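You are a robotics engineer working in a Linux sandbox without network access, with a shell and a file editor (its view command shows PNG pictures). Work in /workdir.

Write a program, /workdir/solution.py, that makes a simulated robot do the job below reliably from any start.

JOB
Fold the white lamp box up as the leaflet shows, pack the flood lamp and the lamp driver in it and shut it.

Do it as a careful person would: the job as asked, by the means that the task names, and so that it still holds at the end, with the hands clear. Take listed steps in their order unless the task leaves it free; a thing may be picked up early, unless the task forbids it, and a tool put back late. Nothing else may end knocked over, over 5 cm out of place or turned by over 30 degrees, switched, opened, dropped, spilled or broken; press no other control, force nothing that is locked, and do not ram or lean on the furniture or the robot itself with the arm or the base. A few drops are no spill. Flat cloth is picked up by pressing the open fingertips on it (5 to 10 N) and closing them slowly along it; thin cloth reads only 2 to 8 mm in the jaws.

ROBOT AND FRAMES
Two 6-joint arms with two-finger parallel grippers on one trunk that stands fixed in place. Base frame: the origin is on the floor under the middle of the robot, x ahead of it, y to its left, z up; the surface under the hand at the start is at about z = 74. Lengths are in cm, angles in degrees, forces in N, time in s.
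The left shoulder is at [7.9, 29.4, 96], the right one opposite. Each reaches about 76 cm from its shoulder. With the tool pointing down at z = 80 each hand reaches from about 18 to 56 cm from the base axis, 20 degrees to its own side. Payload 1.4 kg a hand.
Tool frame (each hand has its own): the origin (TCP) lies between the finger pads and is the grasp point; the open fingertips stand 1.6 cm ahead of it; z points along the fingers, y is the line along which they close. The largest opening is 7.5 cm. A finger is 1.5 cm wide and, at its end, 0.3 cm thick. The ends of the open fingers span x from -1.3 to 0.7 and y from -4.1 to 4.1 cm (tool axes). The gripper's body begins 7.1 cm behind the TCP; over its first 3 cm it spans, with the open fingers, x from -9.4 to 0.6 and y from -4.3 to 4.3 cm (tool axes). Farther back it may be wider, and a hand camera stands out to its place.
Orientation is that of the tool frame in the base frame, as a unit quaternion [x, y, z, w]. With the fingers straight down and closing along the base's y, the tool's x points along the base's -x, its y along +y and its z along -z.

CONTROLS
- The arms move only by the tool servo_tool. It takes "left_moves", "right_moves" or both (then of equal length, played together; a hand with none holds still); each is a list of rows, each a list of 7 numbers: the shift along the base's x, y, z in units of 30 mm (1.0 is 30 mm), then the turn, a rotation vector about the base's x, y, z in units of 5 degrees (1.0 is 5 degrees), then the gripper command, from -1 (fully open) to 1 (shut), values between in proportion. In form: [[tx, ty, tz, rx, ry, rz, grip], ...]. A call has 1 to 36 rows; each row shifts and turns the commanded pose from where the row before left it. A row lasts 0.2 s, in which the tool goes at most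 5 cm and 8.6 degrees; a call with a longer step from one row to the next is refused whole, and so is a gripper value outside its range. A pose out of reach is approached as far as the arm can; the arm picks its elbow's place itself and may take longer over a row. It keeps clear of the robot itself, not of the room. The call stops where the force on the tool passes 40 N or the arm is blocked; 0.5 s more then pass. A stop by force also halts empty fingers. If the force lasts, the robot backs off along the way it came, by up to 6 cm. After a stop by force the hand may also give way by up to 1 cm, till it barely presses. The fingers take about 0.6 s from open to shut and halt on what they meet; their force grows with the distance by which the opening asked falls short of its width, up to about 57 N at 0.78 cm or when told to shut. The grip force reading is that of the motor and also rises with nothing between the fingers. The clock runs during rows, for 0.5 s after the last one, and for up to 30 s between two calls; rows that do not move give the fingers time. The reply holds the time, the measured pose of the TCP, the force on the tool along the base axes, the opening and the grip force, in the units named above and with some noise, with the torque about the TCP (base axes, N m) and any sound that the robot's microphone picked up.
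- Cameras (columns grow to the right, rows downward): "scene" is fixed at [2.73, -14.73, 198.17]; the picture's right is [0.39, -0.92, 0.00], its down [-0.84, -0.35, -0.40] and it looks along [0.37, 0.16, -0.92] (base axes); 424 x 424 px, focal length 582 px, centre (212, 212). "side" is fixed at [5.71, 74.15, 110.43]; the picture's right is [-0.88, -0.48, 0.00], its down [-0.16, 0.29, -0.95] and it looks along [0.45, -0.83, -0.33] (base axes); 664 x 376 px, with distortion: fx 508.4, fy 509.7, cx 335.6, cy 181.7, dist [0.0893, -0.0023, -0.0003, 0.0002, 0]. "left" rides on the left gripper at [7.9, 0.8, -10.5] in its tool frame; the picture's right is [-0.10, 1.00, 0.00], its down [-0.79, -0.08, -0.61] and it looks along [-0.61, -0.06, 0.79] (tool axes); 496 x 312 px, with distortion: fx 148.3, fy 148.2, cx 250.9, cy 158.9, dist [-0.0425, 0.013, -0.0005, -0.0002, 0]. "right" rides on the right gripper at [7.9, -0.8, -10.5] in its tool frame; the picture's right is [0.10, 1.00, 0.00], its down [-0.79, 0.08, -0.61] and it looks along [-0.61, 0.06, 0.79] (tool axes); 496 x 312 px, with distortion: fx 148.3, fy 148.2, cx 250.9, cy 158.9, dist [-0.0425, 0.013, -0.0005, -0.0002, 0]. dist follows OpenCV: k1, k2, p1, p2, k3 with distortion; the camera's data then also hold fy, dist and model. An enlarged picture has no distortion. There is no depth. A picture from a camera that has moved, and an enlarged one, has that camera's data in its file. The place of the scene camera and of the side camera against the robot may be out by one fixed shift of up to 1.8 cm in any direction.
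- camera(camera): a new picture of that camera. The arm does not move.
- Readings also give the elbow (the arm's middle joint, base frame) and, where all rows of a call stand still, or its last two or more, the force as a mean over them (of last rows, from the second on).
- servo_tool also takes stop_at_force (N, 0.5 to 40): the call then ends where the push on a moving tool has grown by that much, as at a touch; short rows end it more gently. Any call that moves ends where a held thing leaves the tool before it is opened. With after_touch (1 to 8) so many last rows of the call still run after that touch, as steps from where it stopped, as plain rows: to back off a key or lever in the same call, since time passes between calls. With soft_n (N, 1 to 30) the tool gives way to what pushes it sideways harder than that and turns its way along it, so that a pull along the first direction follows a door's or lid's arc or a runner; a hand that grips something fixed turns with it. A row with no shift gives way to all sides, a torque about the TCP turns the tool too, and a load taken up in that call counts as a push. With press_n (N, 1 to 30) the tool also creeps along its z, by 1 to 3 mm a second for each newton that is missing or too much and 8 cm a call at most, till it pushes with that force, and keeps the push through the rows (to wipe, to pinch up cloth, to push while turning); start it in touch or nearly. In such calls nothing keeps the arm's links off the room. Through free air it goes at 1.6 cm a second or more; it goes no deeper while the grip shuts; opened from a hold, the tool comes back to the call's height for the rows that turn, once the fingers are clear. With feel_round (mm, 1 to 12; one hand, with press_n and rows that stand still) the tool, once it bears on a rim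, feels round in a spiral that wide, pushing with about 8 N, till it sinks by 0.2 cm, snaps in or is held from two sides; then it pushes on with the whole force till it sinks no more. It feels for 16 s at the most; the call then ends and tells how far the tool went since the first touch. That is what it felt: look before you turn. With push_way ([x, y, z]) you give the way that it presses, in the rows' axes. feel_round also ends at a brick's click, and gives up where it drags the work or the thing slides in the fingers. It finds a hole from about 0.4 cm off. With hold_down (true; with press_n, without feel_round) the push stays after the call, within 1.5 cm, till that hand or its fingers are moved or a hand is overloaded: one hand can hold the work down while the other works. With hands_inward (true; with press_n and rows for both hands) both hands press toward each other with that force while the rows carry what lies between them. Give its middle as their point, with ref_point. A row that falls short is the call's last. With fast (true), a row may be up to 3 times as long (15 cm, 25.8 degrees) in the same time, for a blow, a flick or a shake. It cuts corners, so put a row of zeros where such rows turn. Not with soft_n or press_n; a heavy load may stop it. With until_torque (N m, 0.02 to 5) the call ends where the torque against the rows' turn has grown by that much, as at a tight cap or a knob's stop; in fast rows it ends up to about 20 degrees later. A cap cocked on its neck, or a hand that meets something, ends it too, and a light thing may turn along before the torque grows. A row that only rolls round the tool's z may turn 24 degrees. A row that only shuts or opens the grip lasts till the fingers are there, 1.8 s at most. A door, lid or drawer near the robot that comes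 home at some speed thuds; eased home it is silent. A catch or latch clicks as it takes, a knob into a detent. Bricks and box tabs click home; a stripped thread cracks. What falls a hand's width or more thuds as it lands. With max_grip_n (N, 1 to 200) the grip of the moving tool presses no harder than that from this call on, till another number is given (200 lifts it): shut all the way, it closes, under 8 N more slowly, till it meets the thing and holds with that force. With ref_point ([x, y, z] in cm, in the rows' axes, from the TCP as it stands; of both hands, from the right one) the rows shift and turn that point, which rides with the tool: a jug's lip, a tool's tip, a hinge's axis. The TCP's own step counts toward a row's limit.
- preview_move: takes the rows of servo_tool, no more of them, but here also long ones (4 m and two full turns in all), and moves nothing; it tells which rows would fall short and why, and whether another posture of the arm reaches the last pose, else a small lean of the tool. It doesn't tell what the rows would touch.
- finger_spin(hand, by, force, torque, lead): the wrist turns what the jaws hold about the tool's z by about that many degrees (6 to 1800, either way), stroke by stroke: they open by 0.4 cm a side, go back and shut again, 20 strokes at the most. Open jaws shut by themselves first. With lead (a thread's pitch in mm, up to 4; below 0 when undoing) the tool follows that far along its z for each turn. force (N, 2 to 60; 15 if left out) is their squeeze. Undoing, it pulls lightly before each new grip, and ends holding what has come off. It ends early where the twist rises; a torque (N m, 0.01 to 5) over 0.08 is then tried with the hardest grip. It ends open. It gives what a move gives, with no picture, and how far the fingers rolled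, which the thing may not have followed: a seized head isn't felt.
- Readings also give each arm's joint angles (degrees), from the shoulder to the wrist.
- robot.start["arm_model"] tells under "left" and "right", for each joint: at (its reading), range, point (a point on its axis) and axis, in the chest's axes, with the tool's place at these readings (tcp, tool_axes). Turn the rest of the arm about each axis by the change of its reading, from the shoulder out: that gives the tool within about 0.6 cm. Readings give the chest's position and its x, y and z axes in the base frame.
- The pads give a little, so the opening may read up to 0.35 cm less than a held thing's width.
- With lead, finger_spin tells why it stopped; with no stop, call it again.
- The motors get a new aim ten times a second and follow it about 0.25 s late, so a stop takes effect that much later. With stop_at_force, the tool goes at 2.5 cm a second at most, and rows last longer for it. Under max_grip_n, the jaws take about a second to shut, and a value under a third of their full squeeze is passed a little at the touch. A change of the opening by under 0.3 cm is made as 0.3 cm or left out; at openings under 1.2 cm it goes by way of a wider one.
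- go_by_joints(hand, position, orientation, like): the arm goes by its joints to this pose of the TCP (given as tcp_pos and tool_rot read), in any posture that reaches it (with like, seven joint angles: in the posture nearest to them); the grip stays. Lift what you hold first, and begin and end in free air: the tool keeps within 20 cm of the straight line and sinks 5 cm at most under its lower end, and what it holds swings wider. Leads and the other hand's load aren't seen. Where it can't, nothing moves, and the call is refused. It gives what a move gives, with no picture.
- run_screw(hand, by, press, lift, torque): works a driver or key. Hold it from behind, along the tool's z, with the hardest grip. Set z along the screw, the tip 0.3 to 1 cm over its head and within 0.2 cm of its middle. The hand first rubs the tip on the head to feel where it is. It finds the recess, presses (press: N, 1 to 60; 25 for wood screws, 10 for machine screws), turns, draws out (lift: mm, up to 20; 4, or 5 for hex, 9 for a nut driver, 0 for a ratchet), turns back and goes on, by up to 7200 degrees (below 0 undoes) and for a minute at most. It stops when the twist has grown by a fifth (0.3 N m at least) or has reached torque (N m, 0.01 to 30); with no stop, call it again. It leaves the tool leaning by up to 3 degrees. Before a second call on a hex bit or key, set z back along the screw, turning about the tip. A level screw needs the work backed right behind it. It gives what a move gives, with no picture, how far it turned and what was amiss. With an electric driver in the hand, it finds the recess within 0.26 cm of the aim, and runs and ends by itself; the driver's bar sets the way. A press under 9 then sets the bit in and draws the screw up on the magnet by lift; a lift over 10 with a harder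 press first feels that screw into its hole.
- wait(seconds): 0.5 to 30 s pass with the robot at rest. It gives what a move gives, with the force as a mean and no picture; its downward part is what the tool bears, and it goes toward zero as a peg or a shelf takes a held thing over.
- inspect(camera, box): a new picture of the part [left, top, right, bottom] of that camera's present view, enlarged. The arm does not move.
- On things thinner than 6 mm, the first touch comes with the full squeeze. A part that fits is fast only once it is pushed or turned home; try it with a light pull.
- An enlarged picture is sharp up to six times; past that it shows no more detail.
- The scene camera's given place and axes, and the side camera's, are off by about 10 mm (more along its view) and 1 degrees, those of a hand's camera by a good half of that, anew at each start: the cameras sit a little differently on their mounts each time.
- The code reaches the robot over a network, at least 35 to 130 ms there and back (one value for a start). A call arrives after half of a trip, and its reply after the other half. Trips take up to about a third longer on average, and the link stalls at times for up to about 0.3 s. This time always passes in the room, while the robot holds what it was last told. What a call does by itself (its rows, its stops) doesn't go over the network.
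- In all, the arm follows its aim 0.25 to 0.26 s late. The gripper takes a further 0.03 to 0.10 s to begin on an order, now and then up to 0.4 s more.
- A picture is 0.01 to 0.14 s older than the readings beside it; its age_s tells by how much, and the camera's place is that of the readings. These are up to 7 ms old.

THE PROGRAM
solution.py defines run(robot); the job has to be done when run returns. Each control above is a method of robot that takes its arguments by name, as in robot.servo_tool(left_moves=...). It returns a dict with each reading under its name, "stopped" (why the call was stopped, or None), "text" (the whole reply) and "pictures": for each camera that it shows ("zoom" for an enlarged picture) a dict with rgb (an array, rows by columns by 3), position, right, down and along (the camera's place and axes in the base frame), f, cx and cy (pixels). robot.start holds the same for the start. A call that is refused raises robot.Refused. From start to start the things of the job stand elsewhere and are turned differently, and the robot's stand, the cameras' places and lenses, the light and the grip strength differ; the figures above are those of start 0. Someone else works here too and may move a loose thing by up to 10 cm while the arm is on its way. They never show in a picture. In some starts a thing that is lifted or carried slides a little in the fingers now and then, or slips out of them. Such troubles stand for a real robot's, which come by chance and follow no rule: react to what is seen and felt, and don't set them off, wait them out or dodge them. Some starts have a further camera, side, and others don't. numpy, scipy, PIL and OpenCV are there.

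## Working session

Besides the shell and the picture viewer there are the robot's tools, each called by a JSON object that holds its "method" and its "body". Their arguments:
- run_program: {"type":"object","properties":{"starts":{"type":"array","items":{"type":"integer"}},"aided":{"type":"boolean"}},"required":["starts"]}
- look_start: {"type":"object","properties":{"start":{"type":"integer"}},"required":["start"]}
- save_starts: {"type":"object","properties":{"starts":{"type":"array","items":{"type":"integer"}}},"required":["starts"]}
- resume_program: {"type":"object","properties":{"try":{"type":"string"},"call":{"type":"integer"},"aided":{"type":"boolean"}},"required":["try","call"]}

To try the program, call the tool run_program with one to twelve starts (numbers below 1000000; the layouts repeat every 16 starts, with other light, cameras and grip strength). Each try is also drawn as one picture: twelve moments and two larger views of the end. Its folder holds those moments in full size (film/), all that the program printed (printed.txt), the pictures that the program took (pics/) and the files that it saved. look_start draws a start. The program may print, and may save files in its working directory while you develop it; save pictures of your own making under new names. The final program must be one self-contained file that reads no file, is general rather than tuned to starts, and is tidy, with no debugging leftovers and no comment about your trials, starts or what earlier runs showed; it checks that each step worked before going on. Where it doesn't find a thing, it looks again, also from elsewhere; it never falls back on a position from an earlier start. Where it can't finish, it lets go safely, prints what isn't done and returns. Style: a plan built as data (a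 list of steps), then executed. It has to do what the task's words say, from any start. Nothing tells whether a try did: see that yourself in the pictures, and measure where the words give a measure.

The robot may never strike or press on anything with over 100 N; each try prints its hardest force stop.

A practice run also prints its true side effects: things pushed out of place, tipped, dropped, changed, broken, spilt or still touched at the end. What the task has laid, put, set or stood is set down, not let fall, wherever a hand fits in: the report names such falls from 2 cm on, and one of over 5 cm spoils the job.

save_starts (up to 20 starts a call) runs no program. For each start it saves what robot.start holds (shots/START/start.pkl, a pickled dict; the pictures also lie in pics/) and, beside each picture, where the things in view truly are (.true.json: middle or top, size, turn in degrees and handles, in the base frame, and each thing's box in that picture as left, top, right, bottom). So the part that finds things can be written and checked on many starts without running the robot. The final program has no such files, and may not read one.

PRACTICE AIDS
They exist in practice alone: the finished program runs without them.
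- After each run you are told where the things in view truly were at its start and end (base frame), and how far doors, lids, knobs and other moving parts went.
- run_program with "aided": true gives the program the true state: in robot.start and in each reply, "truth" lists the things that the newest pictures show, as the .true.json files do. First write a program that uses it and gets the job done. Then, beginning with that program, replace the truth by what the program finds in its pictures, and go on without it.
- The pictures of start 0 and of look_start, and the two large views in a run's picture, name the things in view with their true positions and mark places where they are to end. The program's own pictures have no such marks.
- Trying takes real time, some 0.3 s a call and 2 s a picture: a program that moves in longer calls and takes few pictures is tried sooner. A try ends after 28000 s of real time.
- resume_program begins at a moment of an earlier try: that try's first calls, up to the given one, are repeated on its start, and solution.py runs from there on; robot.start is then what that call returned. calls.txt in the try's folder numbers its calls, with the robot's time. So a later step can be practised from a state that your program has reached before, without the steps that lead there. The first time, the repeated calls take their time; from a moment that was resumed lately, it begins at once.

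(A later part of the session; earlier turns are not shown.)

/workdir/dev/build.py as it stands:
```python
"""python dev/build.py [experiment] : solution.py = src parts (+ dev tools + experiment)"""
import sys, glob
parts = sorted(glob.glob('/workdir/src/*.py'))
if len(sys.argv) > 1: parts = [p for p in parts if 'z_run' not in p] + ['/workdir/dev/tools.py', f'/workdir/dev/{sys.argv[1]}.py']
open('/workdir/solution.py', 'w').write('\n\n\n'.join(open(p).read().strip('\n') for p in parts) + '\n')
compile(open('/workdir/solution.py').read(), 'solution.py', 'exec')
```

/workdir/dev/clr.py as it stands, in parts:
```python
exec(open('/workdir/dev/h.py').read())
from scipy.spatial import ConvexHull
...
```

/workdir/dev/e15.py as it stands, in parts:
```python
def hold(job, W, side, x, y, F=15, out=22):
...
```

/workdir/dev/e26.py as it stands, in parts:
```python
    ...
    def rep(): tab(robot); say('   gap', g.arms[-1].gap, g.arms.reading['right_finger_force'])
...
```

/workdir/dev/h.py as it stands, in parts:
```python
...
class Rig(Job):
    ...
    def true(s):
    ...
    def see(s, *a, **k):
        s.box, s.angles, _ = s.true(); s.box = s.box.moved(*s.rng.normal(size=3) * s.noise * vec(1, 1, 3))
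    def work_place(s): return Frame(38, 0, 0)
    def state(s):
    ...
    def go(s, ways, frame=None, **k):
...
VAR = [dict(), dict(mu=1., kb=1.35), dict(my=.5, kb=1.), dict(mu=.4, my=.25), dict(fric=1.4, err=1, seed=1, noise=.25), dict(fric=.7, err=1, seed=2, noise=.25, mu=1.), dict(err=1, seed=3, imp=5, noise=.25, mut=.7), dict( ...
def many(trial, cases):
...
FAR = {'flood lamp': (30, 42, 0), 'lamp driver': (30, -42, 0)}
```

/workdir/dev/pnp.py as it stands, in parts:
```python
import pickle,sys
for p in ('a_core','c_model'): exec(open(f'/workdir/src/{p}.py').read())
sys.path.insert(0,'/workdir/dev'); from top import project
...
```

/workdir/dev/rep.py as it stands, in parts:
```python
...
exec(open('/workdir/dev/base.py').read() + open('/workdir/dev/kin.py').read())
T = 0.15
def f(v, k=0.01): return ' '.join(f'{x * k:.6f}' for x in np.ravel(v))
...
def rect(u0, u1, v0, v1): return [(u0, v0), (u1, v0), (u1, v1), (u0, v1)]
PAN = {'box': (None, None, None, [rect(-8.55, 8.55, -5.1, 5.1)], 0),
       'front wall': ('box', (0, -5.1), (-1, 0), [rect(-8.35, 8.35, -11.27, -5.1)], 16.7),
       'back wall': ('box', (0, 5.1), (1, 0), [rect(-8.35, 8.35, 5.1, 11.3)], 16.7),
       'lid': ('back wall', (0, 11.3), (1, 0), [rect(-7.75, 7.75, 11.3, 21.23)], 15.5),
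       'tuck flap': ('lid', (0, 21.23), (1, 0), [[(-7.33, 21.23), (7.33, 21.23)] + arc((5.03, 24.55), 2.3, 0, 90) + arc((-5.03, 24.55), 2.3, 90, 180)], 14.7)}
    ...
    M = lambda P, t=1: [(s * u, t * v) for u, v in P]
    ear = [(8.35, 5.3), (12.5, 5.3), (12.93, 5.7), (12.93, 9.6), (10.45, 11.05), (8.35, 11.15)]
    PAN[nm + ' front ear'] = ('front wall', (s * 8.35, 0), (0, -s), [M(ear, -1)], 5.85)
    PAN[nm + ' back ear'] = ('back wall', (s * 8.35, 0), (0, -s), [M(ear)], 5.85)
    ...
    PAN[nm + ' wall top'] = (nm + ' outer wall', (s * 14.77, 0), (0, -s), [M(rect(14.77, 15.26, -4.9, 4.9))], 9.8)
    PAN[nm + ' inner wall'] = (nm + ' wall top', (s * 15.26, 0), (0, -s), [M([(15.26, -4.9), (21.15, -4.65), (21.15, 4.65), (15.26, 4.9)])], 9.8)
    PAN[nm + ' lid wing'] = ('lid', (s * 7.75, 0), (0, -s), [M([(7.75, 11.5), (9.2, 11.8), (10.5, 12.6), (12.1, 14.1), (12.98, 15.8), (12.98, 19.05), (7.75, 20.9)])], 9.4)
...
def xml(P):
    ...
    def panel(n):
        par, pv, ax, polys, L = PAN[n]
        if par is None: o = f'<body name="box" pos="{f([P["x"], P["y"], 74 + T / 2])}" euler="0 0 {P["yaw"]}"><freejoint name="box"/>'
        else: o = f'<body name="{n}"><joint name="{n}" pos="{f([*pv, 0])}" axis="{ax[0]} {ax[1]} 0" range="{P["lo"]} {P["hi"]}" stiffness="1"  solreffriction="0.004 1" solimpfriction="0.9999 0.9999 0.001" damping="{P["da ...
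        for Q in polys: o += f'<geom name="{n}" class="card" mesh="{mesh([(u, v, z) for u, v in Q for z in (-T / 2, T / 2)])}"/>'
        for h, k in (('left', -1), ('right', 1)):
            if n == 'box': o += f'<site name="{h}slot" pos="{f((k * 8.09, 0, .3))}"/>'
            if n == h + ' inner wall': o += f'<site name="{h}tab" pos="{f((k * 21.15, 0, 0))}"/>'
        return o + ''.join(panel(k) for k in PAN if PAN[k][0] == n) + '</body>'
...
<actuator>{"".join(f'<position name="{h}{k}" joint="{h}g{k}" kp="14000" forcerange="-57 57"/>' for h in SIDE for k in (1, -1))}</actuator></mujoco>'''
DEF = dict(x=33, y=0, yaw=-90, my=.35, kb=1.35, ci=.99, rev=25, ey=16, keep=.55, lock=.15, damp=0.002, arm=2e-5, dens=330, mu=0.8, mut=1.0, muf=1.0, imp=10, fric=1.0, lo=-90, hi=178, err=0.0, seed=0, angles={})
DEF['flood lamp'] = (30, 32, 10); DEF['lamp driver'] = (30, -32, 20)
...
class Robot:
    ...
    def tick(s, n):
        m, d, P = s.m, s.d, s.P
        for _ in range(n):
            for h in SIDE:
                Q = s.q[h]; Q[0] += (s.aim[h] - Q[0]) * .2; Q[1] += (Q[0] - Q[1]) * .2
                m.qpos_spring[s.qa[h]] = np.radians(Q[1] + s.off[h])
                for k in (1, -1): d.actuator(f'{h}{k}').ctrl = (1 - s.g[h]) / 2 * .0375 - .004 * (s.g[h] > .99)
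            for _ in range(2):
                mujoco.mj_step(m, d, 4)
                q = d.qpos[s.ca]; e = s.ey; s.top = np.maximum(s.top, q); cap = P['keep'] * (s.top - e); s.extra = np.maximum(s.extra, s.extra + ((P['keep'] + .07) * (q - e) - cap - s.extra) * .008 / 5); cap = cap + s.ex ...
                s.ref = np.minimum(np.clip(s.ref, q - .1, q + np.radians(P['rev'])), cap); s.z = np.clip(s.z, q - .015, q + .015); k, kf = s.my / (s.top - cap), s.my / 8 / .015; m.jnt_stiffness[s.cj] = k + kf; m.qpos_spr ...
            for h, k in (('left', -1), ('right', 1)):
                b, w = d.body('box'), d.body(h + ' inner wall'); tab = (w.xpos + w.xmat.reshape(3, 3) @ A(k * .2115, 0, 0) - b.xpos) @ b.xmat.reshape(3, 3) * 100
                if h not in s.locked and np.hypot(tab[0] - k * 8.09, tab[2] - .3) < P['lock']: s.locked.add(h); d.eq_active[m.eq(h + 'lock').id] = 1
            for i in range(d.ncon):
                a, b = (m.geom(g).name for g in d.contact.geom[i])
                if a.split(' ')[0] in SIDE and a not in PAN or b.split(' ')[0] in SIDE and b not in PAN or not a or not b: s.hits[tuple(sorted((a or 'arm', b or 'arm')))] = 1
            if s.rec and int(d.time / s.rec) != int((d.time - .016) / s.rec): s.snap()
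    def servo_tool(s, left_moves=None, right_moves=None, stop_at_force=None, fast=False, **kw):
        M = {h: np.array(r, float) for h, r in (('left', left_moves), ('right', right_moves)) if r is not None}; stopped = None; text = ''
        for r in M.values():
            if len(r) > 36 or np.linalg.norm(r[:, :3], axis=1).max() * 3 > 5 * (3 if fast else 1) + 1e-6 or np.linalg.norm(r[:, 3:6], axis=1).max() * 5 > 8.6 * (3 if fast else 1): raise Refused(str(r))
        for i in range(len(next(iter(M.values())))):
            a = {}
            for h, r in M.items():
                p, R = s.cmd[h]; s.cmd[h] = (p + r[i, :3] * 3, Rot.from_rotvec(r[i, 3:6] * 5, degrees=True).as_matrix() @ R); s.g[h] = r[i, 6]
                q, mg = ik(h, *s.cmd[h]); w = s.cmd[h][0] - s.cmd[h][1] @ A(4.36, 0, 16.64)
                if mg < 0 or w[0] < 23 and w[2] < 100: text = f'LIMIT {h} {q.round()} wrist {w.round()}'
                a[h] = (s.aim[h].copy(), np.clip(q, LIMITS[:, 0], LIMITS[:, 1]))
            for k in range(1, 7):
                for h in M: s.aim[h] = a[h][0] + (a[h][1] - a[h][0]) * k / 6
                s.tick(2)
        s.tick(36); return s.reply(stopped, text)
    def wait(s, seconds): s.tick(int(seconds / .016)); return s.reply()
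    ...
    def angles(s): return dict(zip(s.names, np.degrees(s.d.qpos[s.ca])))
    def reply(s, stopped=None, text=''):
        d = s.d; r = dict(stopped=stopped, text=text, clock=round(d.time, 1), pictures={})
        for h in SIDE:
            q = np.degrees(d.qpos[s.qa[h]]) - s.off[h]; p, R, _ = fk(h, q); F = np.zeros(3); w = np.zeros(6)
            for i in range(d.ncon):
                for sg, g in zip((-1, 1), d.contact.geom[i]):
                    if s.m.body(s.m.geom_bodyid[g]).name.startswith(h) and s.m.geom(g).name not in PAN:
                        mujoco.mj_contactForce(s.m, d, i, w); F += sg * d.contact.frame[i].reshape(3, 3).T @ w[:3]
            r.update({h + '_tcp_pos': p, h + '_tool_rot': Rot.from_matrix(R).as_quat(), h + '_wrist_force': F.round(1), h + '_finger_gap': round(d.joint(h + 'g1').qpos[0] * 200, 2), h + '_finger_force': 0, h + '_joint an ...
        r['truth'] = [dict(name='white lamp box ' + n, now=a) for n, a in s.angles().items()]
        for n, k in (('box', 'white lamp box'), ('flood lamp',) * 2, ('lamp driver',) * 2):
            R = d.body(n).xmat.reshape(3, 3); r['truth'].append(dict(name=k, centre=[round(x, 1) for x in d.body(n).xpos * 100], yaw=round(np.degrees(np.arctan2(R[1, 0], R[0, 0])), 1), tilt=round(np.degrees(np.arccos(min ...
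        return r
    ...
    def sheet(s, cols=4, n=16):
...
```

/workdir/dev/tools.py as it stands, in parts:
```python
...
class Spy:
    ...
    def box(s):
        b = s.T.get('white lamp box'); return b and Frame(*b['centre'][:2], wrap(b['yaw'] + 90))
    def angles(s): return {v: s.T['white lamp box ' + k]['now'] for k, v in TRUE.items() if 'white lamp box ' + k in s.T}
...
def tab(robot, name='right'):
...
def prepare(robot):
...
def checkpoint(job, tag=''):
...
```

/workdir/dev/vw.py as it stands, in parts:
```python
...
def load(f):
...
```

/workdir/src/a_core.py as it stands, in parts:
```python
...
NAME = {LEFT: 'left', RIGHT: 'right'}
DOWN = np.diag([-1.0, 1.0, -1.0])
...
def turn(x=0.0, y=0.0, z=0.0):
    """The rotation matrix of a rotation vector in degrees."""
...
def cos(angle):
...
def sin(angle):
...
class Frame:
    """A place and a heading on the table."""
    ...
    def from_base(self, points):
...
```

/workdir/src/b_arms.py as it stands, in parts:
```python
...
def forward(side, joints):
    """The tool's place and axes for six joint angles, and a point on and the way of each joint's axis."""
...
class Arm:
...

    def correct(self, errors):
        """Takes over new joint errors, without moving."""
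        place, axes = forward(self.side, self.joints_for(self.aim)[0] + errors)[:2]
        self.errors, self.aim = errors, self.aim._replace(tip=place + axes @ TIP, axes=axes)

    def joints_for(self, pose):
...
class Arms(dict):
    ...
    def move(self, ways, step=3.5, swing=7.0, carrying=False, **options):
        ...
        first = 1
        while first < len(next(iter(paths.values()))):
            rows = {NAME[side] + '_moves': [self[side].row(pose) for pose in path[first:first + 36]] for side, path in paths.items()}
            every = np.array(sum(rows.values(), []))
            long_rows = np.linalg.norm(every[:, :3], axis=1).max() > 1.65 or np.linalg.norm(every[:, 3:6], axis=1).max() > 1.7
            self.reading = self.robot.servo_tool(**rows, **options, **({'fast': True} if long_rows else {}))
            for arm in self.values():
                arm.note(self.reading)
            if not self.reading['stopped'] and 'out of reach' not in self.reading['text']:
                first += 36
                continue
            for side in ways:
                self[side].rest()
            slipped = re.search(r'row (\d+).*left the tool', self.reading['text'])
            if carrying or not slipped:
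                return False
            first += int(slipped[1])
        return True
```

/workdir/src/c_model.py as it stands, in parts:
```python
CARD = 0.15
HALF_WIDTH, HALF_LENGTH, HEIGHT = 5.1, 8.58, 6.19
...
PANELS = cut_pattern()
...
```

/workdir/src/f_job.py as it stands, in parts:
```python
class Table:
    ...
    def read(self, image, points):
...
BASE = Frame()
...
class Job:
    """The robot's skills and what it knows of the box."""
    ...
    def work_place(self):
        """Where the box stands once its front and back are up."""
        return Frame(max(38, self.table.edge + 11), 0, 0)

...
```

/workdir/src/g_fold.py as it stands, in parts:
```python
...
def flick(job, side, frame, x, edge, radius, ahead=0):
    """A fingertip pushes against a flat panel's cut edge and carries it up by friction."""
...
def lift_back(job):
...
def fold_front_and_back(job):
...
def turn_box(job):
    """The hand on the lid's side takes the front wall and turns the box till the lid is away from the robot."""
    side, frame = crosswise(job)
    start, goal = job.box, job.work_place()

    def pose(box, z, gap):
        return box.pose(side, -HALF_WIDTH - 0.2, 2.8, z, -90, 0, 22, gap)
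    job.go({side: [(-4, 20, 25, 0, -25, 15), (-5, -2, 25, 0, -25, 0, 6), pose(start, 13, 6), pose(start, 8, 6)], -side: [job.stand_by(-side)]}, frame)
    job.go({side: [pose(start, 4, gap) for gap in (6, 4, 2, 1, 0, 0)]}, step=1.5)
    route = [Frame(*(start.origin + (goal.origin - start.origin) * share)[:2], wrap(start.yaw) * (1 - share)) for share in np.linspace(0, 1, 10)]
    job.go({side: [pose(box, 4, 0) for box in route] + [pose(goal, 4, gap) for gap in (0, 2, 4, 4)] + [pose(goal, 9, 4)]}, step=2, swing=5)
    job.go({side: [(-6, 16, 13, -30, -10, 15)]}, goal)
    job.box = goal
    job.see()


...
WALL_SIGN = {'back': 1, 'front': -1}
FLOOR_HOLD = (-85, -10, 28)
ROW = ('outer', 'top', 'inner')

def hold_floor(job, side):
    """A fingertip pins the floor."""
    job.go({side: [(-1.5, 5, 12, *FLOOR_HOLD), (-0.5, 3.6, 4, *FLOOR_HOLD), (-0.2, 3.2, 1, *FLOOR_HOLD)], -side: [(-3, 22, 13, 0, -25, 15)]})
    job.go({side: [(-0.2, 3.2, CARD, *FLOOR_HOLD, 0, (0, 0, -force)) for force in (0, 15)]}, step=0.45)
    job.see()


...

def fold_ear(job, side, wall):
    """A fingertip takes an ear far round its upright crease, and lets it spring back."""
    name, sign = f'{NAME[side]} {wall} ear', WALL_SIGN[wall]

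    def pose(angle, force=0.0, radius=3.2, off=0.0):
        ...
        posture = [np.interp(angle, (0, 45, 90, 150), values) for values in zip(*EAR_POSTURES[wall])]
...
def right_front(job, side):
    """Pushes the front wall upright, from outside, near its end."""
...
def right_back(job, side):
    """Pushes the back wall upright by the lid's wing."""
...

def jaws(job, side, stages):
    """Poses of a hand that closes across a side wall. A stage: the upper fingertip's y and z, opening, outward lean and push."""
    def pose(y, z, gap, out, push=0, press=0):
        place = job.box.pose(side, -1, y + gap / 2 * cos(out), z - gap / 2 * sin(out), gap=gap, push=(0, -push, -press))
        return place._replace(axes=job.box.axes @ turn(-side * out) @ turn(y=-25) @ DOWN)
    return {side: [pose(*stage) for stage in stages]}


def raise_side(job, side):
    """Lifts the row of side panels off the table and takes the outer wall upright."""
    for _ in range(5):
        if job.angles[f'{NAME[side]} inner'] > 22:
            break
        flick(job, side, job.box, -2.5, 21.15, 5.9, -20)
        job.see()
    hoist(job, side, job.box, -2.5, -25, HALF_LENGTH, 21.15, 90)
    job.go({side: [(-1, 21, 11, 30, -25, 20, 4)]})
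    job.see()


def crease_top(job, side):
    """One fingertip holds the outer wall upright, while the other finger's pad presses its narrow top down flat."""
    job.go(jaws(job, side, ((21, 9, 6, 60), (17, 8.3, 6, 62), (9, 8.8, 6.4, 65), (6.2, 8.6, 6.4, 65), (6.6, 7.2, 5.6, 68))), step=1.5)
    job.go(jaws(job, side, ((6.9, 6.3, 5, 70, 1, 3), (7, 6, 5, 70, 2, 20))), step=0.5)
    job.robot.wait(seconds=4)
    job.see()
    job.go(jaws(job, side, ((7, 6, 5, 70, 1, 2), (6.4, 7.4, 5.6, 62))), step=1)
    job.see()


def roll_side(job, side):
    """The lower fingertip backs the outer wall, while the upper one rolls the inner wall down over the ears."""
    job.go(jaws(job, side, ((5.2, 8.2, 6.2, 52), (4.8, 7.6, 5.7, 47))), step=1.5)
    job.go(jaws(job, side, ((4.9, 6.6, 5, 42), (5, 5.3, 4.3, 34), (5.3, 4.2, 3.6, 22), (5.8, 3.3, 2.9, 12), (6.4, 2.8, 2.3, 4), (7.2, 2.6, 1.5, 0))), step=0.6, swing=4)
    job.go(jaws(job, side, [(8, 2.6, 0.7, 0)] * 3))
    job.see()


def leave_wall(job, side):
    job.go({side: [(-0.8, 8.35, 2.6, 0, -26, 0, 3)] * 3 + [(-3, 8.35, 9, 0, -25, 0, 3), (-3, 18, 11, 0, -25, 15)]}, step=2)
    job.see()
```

```bash
cd /workdir
python - <<'E'
import json,glob,numpy as np,cv2
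for p in ('a_core','c_model'): exec(open(f'/workdir/src/{p}.py').read())
R={}
for f in glob.glob('/workdir/shots/*/pics/000_*.true.json'):
    t=json.load(open(f))['things']; T={x['name']:x for x in t}
    if 'white lamp box' not in T: continue
    b=T['white lamp box']; F=Frame(*b['centre'][:2],b['yaw']+90)
    for n,x in T.items():
        if 'pivot' in x:
            m=n.replace('white lamp box ','').replace('left ','').replace('right ','')
            for k,v in (('centre',x['centre']),('pivot',x['pivot']),('handle',x.get('handles',[None])[0])):
                if v: q=F.from_base(v); R.setdefault((m,k),{})[f.split('/')[3],n]=(q[0],abs(q[1]))
for k in sorted(R): print(k,np.mean(list(R[k].values()),0).round(2),len(R[k]))
for n,p in PANELS.items():
    if 'right' in n: continue
    o=np.float32(p[3]); m=cv2.moments(o); print(n,np.round([m['m10']/m['m00'],m['m01']/m['m00']],2),'bbox mid',((o.min(0)+o.max(0))/2).round(2), 'mean', o.mean(0).round(2))
E
```

```text
('back ear', 'centre') [ 8.02 10.59] 25
('back ear', 'handle') [ 7.64 12.25] 25
('back ear', 'pivot') [8.25 8.34] 25
('back wall', 'centre') [8.22 0.04] 14
('back wall', 'pivot') [5.09 0.04] 14
('front ear', 'centre') [-8.03 10.59] 26
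('front ear', 'handle') [-7.65 12.24] 26
('front ear', 'pivot') [-8.25  8.34] 26
('front wall', 'centre') [-8.17  0.05] 15
('front wall', 'pivot') [-5.1   0.05] 15
('inner wall', 'centre') [-1.000e-02  1.829e+01] 20
('inner wall', 'handle') [-2.000e-02  2.059e+01] 20
('inner wall', 'pivot') [-0.02 15.26] 20
('lid', 'centre') [16.29  0.07] 7
('lid', 'pivot') [11.3   0.05] 7
('lid wing', 'centre') [16.36 10.05] 14
('lid wing', 'handle') [17.33 12.35] 14
('lid wing', 'pivot') [16.2   7.75] 14
('outer wall', 'centre') [ 0.   11.69] 26
('outer wall', 'pivot') [0.   8.58] 26
('tuck flap', 'centre') [24.04  0.11] 6
('tuck flap', 'handle') [26.05  0.12] 6
('tuck flap', 'pivot') [21.23  0.1 ] 6
('wall top', 'centre') [-0.02 15.03] 25
('wall top', 'pivot') [-1.000e-02  1.477e+01] 25
floor [-0. -0.] bbox mid [0. 0.] mean [0. 0.]
back [ 8.2 -0. ] bbox mid [8.2 0. ] mean [8.2 0. ]
front [-8.14  0.  ] bbox mid [-8.19  0.  ] mean [-9.68  0.  ]
lid [16.26 -0.  ] bbox mid [16.26  0.  ] mean [16.26  0.  ]
tuck [23.97  0.  ] bbox mid [24.04  0.  ] mean [24.97 -0.  ]
left front ear [-8.02 10.52] bbox mid [-8.23 10.64] mean [-8.02 10.92]
left back ear [ 8.02 10.52] bbox mid [ 8.23 10.64] mean [ 8.02 10.92]
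left wing [16.34 10.01] bbox mid [16.2  10.36] mean [15.11 10.47]
left outer [ 0.   11.68] bbox mid [ 0.   11.68] mean [ 0.   11.68]
left top [ 0.   15.02] bbox mid [ 0.   15.02] mean [ 0.   15.02]
left inner [ 0.   18.18] bbox mid [ 0.  18.2] mean [ 0.  18.2]
```

```bash
cd /workdir; python - <<'E'
s=open('/workdir/dev/rep.py').read()
s=s.replace("T = 0.15","T = 0.2")
s=s.replace("[rect(-8.55, 8.55, -5.1, 5.1)], 0)","[rect(-7.92, 7.92, -5.1, 5.1)] + [rect(*sorted((k * a, k * b)), c, d) for k in (1, -1) for a, b, c, d in ((7.92, 8.55, -5.1, -1.05), (7.92, 8.55, 1.05, 5.1), (8.26, 8.55, -1.05, 1.05))], 0)")
s=s.replace("ear = [(8.35, 5.3), (12.5, 5.3), (12.93, 5.7), (12.93, 9.6), (10.45, 11.05), (8.35, 11.15)]","ear = [(8.36, 5.3), (12.6, 5.3), (13.05, 5.7), (13.05, 9.6), (10.45, 11.0), (8.36, 11.15)]").replace("(s * 8.35, 0)","(s * 8.338, 0)").replace("rect(-8.35, 8.35, -11.27, -5.1)","rect(-8.33, 8.33, -11.3, -5.1)").replace("rect(-8.35, 8.35, 5.1, 11.3)","rect(-8.33, 8.33, 5.1, 11.3)")
s=s.replace("[M([(15.26, -4.9), (21.15, -4.65), (21.15, 4.65), (15.26, 4.9)])]","[M([(15.26, -4.9), (21.3, -4.65), (21.3, 4.65), (15.26, 4.9)]), M(rect(21.2, 21.5, -.9, .9))]")
s=s.replace('''for Q in polys: o += f'<geom name="{n}" class''','''for j, Q in enumerate(polys): o += f'<geom name="{n}{"." * j}" class''')
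s=s.replace("if h not in s.locked and np.hypot(tab[0] - k * 8.09, tab[2] - .3) < P['lock']: s.locked.add(h); d.eq_active[m.eq(h + 'lock').id] = 1","if h not in s.locked and abs(tab[0] - k * 8.09) < .2 and tab[2] < .35: s.locked.add(h); s.heard = 'heard: click'")
s=s.replace("a, b = (m.geom(g).name for g in d.contact.geom[i])","a, b = (m.geom(g).name.rstrip('.') for g in d.contact.geom[i])")
s=s.replace("and s.m.geom(g).name not in PAN:","and s.m.geom(g).name.rstrip('.') not in PAN:")
s=s.replace("stop_at_force=None, fast=False, **kw):","stop_at_force=None, fast=False, max_grip_n=None, **kw):\n        for h, r in (('left', left_moves), ('right', right_moves)):\n            if r is not None and max_grip_n:\n                for k in (1, -1): s.m.actuator(f'{h}{k}').forcerange = (-min(max_grip_n, 57), 57)")
s=s.replace("d = s.d; r = dict(stopped=stopped, text=text,","text += getattr(s, 'heard', ''); s.heard = ''; d = s.d; r = dict(stopped=stopped, text=text,")
s=s.replace("dens=330","dens=250")
open('/workdir/dev/rep.py','w').write(s)

s=open('/workdir/src/c_model.py').read()
s=s.replace("CARD = 0.15","CARD = 0.2")
open('/workdir/src/c_model.py','w').write(s)

s=open('/workdir/src/g_fold.py').read()
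a=s.index("def jaws")
s=s[:a]+'''def jaws(job, side, stages):
    """Poses of a hand that closes across a side wall. A stage: the upper fingertip's y and z, opening, outward lean and push."""
    def pose(y, z, gap, out, push=0, press=0):
        place = job.box.pose(side, -1.7, y + gap / 2 * cos(out), z - gap / 2 * sin(out), gap=gap, push=(0, -push, -press))
        return place._replace(axes=job.box.axes @ turn(-side * out) @ turn(y=-26) @ DOWN)
    return {side: [pose(*stage) for stage in stages]}


def flick_side(job, side):
    """Lifts the inner wall's end off the table."""
    for _ in range(5):
        if job.angles[f'{NAME[side]} inner'] > 22:
            break
        flick(job, side, job.box, -2.5, 21.3, 6, -20)
        job.see()


def raise_side(job, side):
    """A fingertip gets under the inner wall and carries the row of side panels up about its first crease."""
    arc = [(HALF_LENGTH + radius * cos(angle), radius * sin(angle), gap, out)
           for angle, radius, gap, out in ((15, 10, 0, 58), (30, 9.8, 0, 58), (45, 9.6, 2, 60), (60, 9.4, 4, 62), (75, 9.2, 5.6, 64), (90, 9, 6.2, 65))]
    job.go(jaws(job, side, ((23.5, 4, 0, 50), (22.5, 1.3, 0, 56), (18.8, 1.3, 0, 56))), step=2)
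    job.go(jaws(job, side, arc + [(6.5, 8.6, 6.4, 65), (6.6, 7.2, 5.6, 68)]), step=1.2)


def crease_top(job, side):
    """One fingertip holds the outer wall upright, while the other finger's pad presses its narrow top down flat."""
    job.go(jaws(job, side, ((6.9, 6.3, 5, 70, 0.5, 3), (7, 6.1, 5, 70, 1, 25))), step=0.5)
    job.robot.wait(seconds=4)
    job.see()
    job.go(jaws(job, side, ((7, 6.1, 5, 70, 1, 2), (6.2, 7.4, 5.6, 60))), step=1)


def roll_side(job, side):
    """The lower fingertip backs the outer wall, while the upper one rolls the inner wall down over the ears."""
    job.go(jaws(job, side, ((4.9, 7.4, 5.7, 47), (4.9, 6.5, 5, 42), (5, 5.3, 4.3, 34), (5.3, 4.2, 3.6, 22), (5.8, 3.3, 2.9, 12),
                            (6.4, 2.8, 2.3, 4), (7.2, 2.8, 1.5, 0))), step=0.6, swing=4)
    job.go(jaws(job, side, [(8, 3, 0.7, 0)] * 3))


def lock_side(job, side):
    """Pinches the rolled wall and pushes it down till its tab clicks into the floor's slot."""
    job.go(jaws(job, side, [(8.35, 3, 0, 0)] * 4), max_grip_n=15)
    for force in (16, 21, 26):
        job.go(jaws(job, side, [(8.35, 3, 0, 0, 0, force)] * 2), step=0.4)
        if 'click' in job.arms.reading['text']:
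            break
    job.robot.wait(seconds=3)
    job.go(jaws(job, side, [(8.35, 2.6, 0, 0, 0, 3)]), step=1)
    job.go(jaws(job, side, [(6.85, 2.6, 3, 0, 0, 3), (6.85, 2.6, 3, 0), (6.85, 2.8, 3, 0)]), max_grip_n=200)
    job.go({side: [(-4.5, 8.35, 9, 0, -26, 0, 3), (-3, 19, 13, 0, -25, 15)]}, step=2)
    job.see()
'''
open('/workdir/src/g_fold.py','w').write(s)
E
cat > /tmp/r6.py <<'E'
exec(open('/workdir/dev/h.py').read())
A={'front':91,'back':91,'lid':1,'left front ear':88,'right front ear':88,'left back ear':88,'right back ear':85}
def trial(P,v=0):
    g=Rig(v,yaw=0,x=41,y=0,snap=0,angles=A,**{**P,**FAR}); g.r.VIEW=dict(az=180,el=8,at=(0,-10,6),half=13); g.v=0; g.go({1:[(32,22,12)],-1:[(32,22,12)]},BASE)
    f=lambda s:s[s.index('front'):s.index(' lfe')]+s[s.index(' rfe'):]; out=[]
    hold_floor(g,1); g.v=v; flick_side(g,-1); g.r.rec=.5*(v>0)
    for step in (raise_side,crease_top,roll_side,lock_side): step(g,-1); out+=[f(g.state()),'|']
    return g if v else (*out,round(g.r.d.time),g.limits[:1])
if len(sys.argv)>1:
    for r in many(trial,VAR): print(*r)
else: g=trial({},2); g.r.sheet(4,12)
E
python /tmp/r6.py | cut -c1-250; python /tmp/r6.py all
```

```text
-1|9s r[ -2.6 -22.6   0.7]F[0 0 0] 41.0 -0.0 0 t0 front=89 back=88 lfe=86 lbe=86 rfe=86 rbe=83   ['box-Lf-1']
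-1|12s r[ -2.9 -21.6   0. ]F[ -1 -12   6] 41.0 0.0 0 t0 front=89 back=88 lfe=86 lbe=86 rfe=86 rbe=83   ['Rf1-riw', 'Rf1-table', 'box-Lf-1']
-1|14s r[ -2.8 -17.9   5.8]F[-2 -4  8] 41.0 0.0 0 t0 front=89 back=88 lfe=86 lbe=86 rfe=86 rbe=83 ri=66   ['Rf1-riw', 'Rf1-table', 'box-Lf-1']
-1|16s r[ -2.4 -23.7   5. ]F[0 0 0] 41.0 0.0 0 t0 front=89 back=88 lfe=86 lbe=86 rfe=86 rbe=83 ri=36   ['Rf1-riw', 'box-Lf-1']
3|18s r[ -1.8 -18.8   1.3]F[0 0 0] 41.0 0.0 0 t0 front=89 back=88 lfe=86 lbe=86 rfe=86 rbe=83 ri=36   ['box-Lf-1']
11|22s r[-1.6 -7.8  5.1]F[-2 -4  3] 41.0 0.0 0 t0 front=89 back=85 lfe=86 lbe=86 rfe=90 rbe=90 ro=90 rt=8 ri=60   ['Rf-1-row', 'Rf1-riw', 'box-Lf-1']
16|25s r[-1.7 -8.1  3.5]F[ 2  0 25] 41.0 0.0 0 t0 front=89 back=86 lfe=86 lbe=86 rfe=89 rbe=89 ro=86 rt=85 ri=30   ['Rf-1-row', 'Rf1-riw', 'Rf1-rwt', 'box-Lf-1']
27|30s r[-1.6 -7.9  4.8]F[ 0 -1  0] 41.0 0.0 0 t0 front=89 back=86 lfe=86 lbe=86 rfe=89 rbe=88 ro=78 rt=48 ri=49   ['Rf-1-row', 'Rf1-riw', 'Rf1-rwt', 'box-Lf-1']
35|34s r[-1.6 -7.9  2.9]F[0 0 0] 41.0 0.0 0 t0 front=89 back=86 lfe=86 lbe=86 rfe=89 rbe=89 ro=90 rt=75 ri=92   ['Rf-1-row', 'Rf1-riw', 'box-Lf-1']
37|35s r[-1.6 -8.4  3. ]F[ 0  1 -1] 41.0 0.0 0 t0 front=89 back=86 lfe=86 lbe=86 rfe=89 rbe=89 ro=90 rt=73 ri=107   ['Rf-1-row', 'Rf1-riw', 'box-Lf-1']
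40|37s r[-1.6 -8.3  3. ]F[1 1 0] 41.0 0.0 0 t0 front=89 back=86 lfe=86 lbe=86 rfe=89 rbe=89 ro=90 rt=68 ri=113   ['Rf-1-row', 'Rf1-riw', 'box-Lf-1']
44|39s r[-1.7 -8.3  2.9]F[ 2  2 14] 41.0 0.0 0 t0 front=89 back=86 lfe=86 lbe=86 rfe=89 rbe=89 ro=90 rt=68 ri=113   ['Rf-1-row', 'Rf1-riw', 'box-Lf-1']
46|40s r[-1.7 -8.3  2.9]F[ 2  2 18] 41.0 0.0 0 t0 front=89 back=86 lfe=86 lbe=86 rfe=89 rbe=89 ro=90 rt=71 ri=109   ['Rf-1-row', 'Rf1-riw', 'box-Lf-1']
49|41s r[-1.7 -8.4  2.7]F[ 3  1 23] 41.0 0.0 0 t0 front=89 back=86 lfe=86 lbe=86 rfe=89 rbe=89 ro=90 rt=80 ri=100   ['Rf-1-row', 'Rf1-riw', 'box-Lf-1']
57|45s r[-1.8 -8.4  2.4]F[-1  0  0] 41.0 0.0 0 t0 front=89 back=86 lfe=86 lbe=86 rfe=89 rbe=89 ro=90 rt=80 ri=100   ['Rf-1-row', 'Rf1-riw', 'box-Lf-1']
59|46s r[-1.6 -8.3  2.8]F[0 0 0] 41.0 0.0 0 t0 front=89 back=86 lfe=86 lbe=86 rfe=89 rbe=89 ro=90 rt=79 ri=101   ['box-Lf-1']
64|49s r[ -2.9 -19.   13. ]F[0 0 0] 41.0 0.0 0 t0 front=89 back=86 lfe=86 lbe=86 rfe=89 rbe=89 ro=90 rt=78 ri=101   ['box-Lf-1']
front=89 back=85 rfe=90 rbe=90 ro=90 rt=8 ri=60  | front=89 back=86 rfe=89 rbe=88 ro=78 rt=48 ri=49  | front=89 back=86 rfe=89 rbe=89 ro=90 rt=73 ri=107  | front=89 back=86 rfe=89 rbe=89 ro=90 rt=78 ri=101  | 49 []
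front=89 back=85 rfe=90 rbe=90 ro=90 rt=8 ri=61  | front=89 back=86 rfe=89 rbe=88 ro=78 rt=48 ri=49  | front=89 back=86 rfe=89 rbe=89 ro=90 rt=73 ri=107  | front=89 back=86 rfe=89 rbe=89 ro=90 rt=78 ri=102  | 49 []
front=89 back=85 rfe=90 rbe=90 ro=90 rt=11 ri=49  | front=89 back=85 rfe=89 rbe=88 ro=79 rt=51 ri=41  | front=89 back=85 rfe=90 rbe=90 ro=90 rt=73 ri=105  | front=89 back=85 rfe=89 rbe=89 ro=89 rt=92 ri=88 R | 49 ['heard: click']
front=89 back=86 rfe=90 rbe=90 ro=90 rt=9 ri=68  | front=89 back=86 rfe=89 rbe=89 ro=84 rt=49 ri=47  | front=89 back=86 rfe=89 rbe=89 ro=90 rt=73 ri=107  | front=89 back=86 rfe=89 rbe=89 ro=90 rt=83 ri=96 R | 49 ['heard: click']
front=89 back=85 rfe=90 rbe=90 ro=90 rt=7 ri=49  | front=89 back=85 rfe=89 rbe=88 ro=77 rt=50 ri=46  | front=89 back=86 rfe=89 rbe=89 ro=90 rt=73 ri=106  | front=89 back=86 rfe=89 rbe=89 ro=90 rt=82 ri=98 R | 49 []
front=89 back=85 rfe=90 rbe=90 ro=90 rt=8 ri=63  | front=89 back=86 rfe=88 rbe=87 ro=74 rt=48 ri=51  | front=89 back=86 rfe=89 rbe=89 ro=90 rt=72 ri=107  | front=89 back=86 rfe=89 rbe=89 ro=90 rt=80 ri=100 R | 49 []
front=89 back=85 rfe=90 rbe=90 ro=90 rt=11 ri=60  | front=89 back=85 rfe=88 rbe=87 ro=73 rt=45 ri=54  | front=89 back=86 rfe=89 rbe=89 ro=90 rt=71 ri=109  | front=89 back=86 rfe=88 rbe=85 ro=50 rt=43 ri=68  | 49 []
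front=89 back=85 rfe=90 rbe=90 ro=90 rt=7 ri=59  | front=89 back=86 rfe=89 rbe=89 ro=87 rt=46 ri=49  | front=89 back=86 rfe=90 rbe=90 ro=90 rt=70 ri=110  | front=89 back=86 rfe=88 rbe=85 ro=50 rt=46 ri=65  | 49 []
```

```bash
cd /workdir; python - <<'E'
s=open('/workdir/src/b_arms.py').read()
s=s.replace('''    def correct(self, errors):''','''    def fall_short(self):
        """After a row that was out of reach the command has fallen short as far as the hand has."""
        self.wanted = self.joints + self.wanted - self.joints_for(self.aim)[0]
        self.aim = self.pose()._replace(gap=self.aim.gap, push=self.aim.push)
        self.command = forward(self.side, self.wanted + self.lead)[:2]

    def correct(self, errors):''')
s=s.replace('''            if not self.reading['stopped'] and 'out of reach' not in self.reading['text']:
                first += 36
                continue
''','''            if not self.reading['stopped']:
                for side in ways:
                    if f'{NAME[side]} hand out of reach' in self.reading['text']:
                        self[side].fall_short()
                first += 36
                continue
''')
open('/workdir/src/b_arms.py','w').write(s)
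s=open('/workdir/src/f_job.py').read()
s=s.replace("Frame(max(38, self.table.edge + 11), 0, 0)","Frame(41, 0, 0)")
open('/workdir/src/f_job.py','w').write(s)
s=open('/workdir/dev/h.py').read().replace("Frame(38, 0, 0)","Frame(41, 0, 0)"); open('/workdir/dev/h.py','w').write(s)
s=open('/workdir/src/g_fold.py').read()
s=s.replace("(goal.origin - start.origin) * share)[:2]","(goal.origin - start.origin) * share ** 2)[:2]")
s=s.replace("FLOOR_HOLD = (-85, -10, 28)","HOLD_BY_FRONT, HOLD_CLEAR = (-2.2, 3.4, 0, -22, 17), (0, 3.9, -85, -6, 27)")
a=s.index("def hold_floor"); b=s.index("def fold_ear")
s=s[:a]+'''def way_in(hold):
    """From above the box down to just over its floor, along the fingers."""
    x, y, yaw, ahead, out = hold
    return [(x + back * sin(ahead), y + across * sin(out) - 0.3, z, yaw, ahead, out) for z, back, across in ((13, 5, 4), (5, 2, 0), (1, 0, 0))]


def hold_floor(job, side, hold):
    """A fingertip pins the floor."""
    job.go({side: way_in(hold), -side: [(-3, 22, 13, 0, -25, 15)]})
    job.go({side: [(*hold[:2], CARD, *hold[2:], 0, (0, 0, -force)) for force in (0, 15)]}, step=0.45)
    job.see()


def leave_floor(job, side, hold):
    job.go({side: way_in(hold)[::-1]})


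'''+s[b:]
s=s.replace('''    job.robot.wait(seconds=3)
    job.go(jaws(job, side, [(8.35, 2.6, 0, 0, 0, 3)]), step=1)
''','''    job.robot.wait(seconds=3)
    job.go(jaws(job, side, [(8.35, 2.6, 0, 0, 0, 13)]), step=1)
    job.see()


def leave_wall(job, side):
''')
open('/workdir/src/g_fold.py','w').write(s)
E
cat > dev/e27.py <<'E'
Job.see = true_see
def run(robot):
    robot, g = prepare(robot); g.see(); L, R = 1, -1
    lift_back(g); fold_front_and_back(g); checkpoint(g, 'walls'); turn_box(g); checkpoint(g, 'turned')
    hold_floor(g, R, HOLD_BY_FRONT); fold_ear(g, L, 'back'); fold_ear(g, L, 'front'); leave_floor(g, R, HOLD_BY_FRONT); g.go({R: [(-3, 21, 16, 0, -25, 25)]})
    hold_floor(g, L, HOLD_BY_FRONT); fold_ear(g, R, 'back'); fold_ear(g, R, 'front'); leave_floor(g, L, HOLD_BY_FRONT); checkpoint(g, 'ears')
    hold_floor(g, L, HOLD_CLEAR); right_front(g, R); flick_side(g, R); right_back(g, R); checkpoint(g, 'righted')
    raise_side(g, R); crease_top(g, R); roll_side(g, R); tab(robot); lock_side(g, R); tab(robot)
    leave_floor(g, L, HOLD_CLEAR); g.go({L: [(-3, 21, 16, 0, -25, 25), (-2.5, 24, 7)]}); checkpoint(g, 'right')
    flick_side(g, L); raise_side(g, L); crease_top(g, L); leave_wall(g, R); roll_side(g, L); tab(robot, 'left'); lock_side(g, L); tab(robot, 'left'); leave_wall(g, L)
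    robot.wait(seconds=5); tab(robot); tab(robot, 'left'); checkpoint(g, 'sides')
E
python dev/build.py e27
```

```text
(no output)
```

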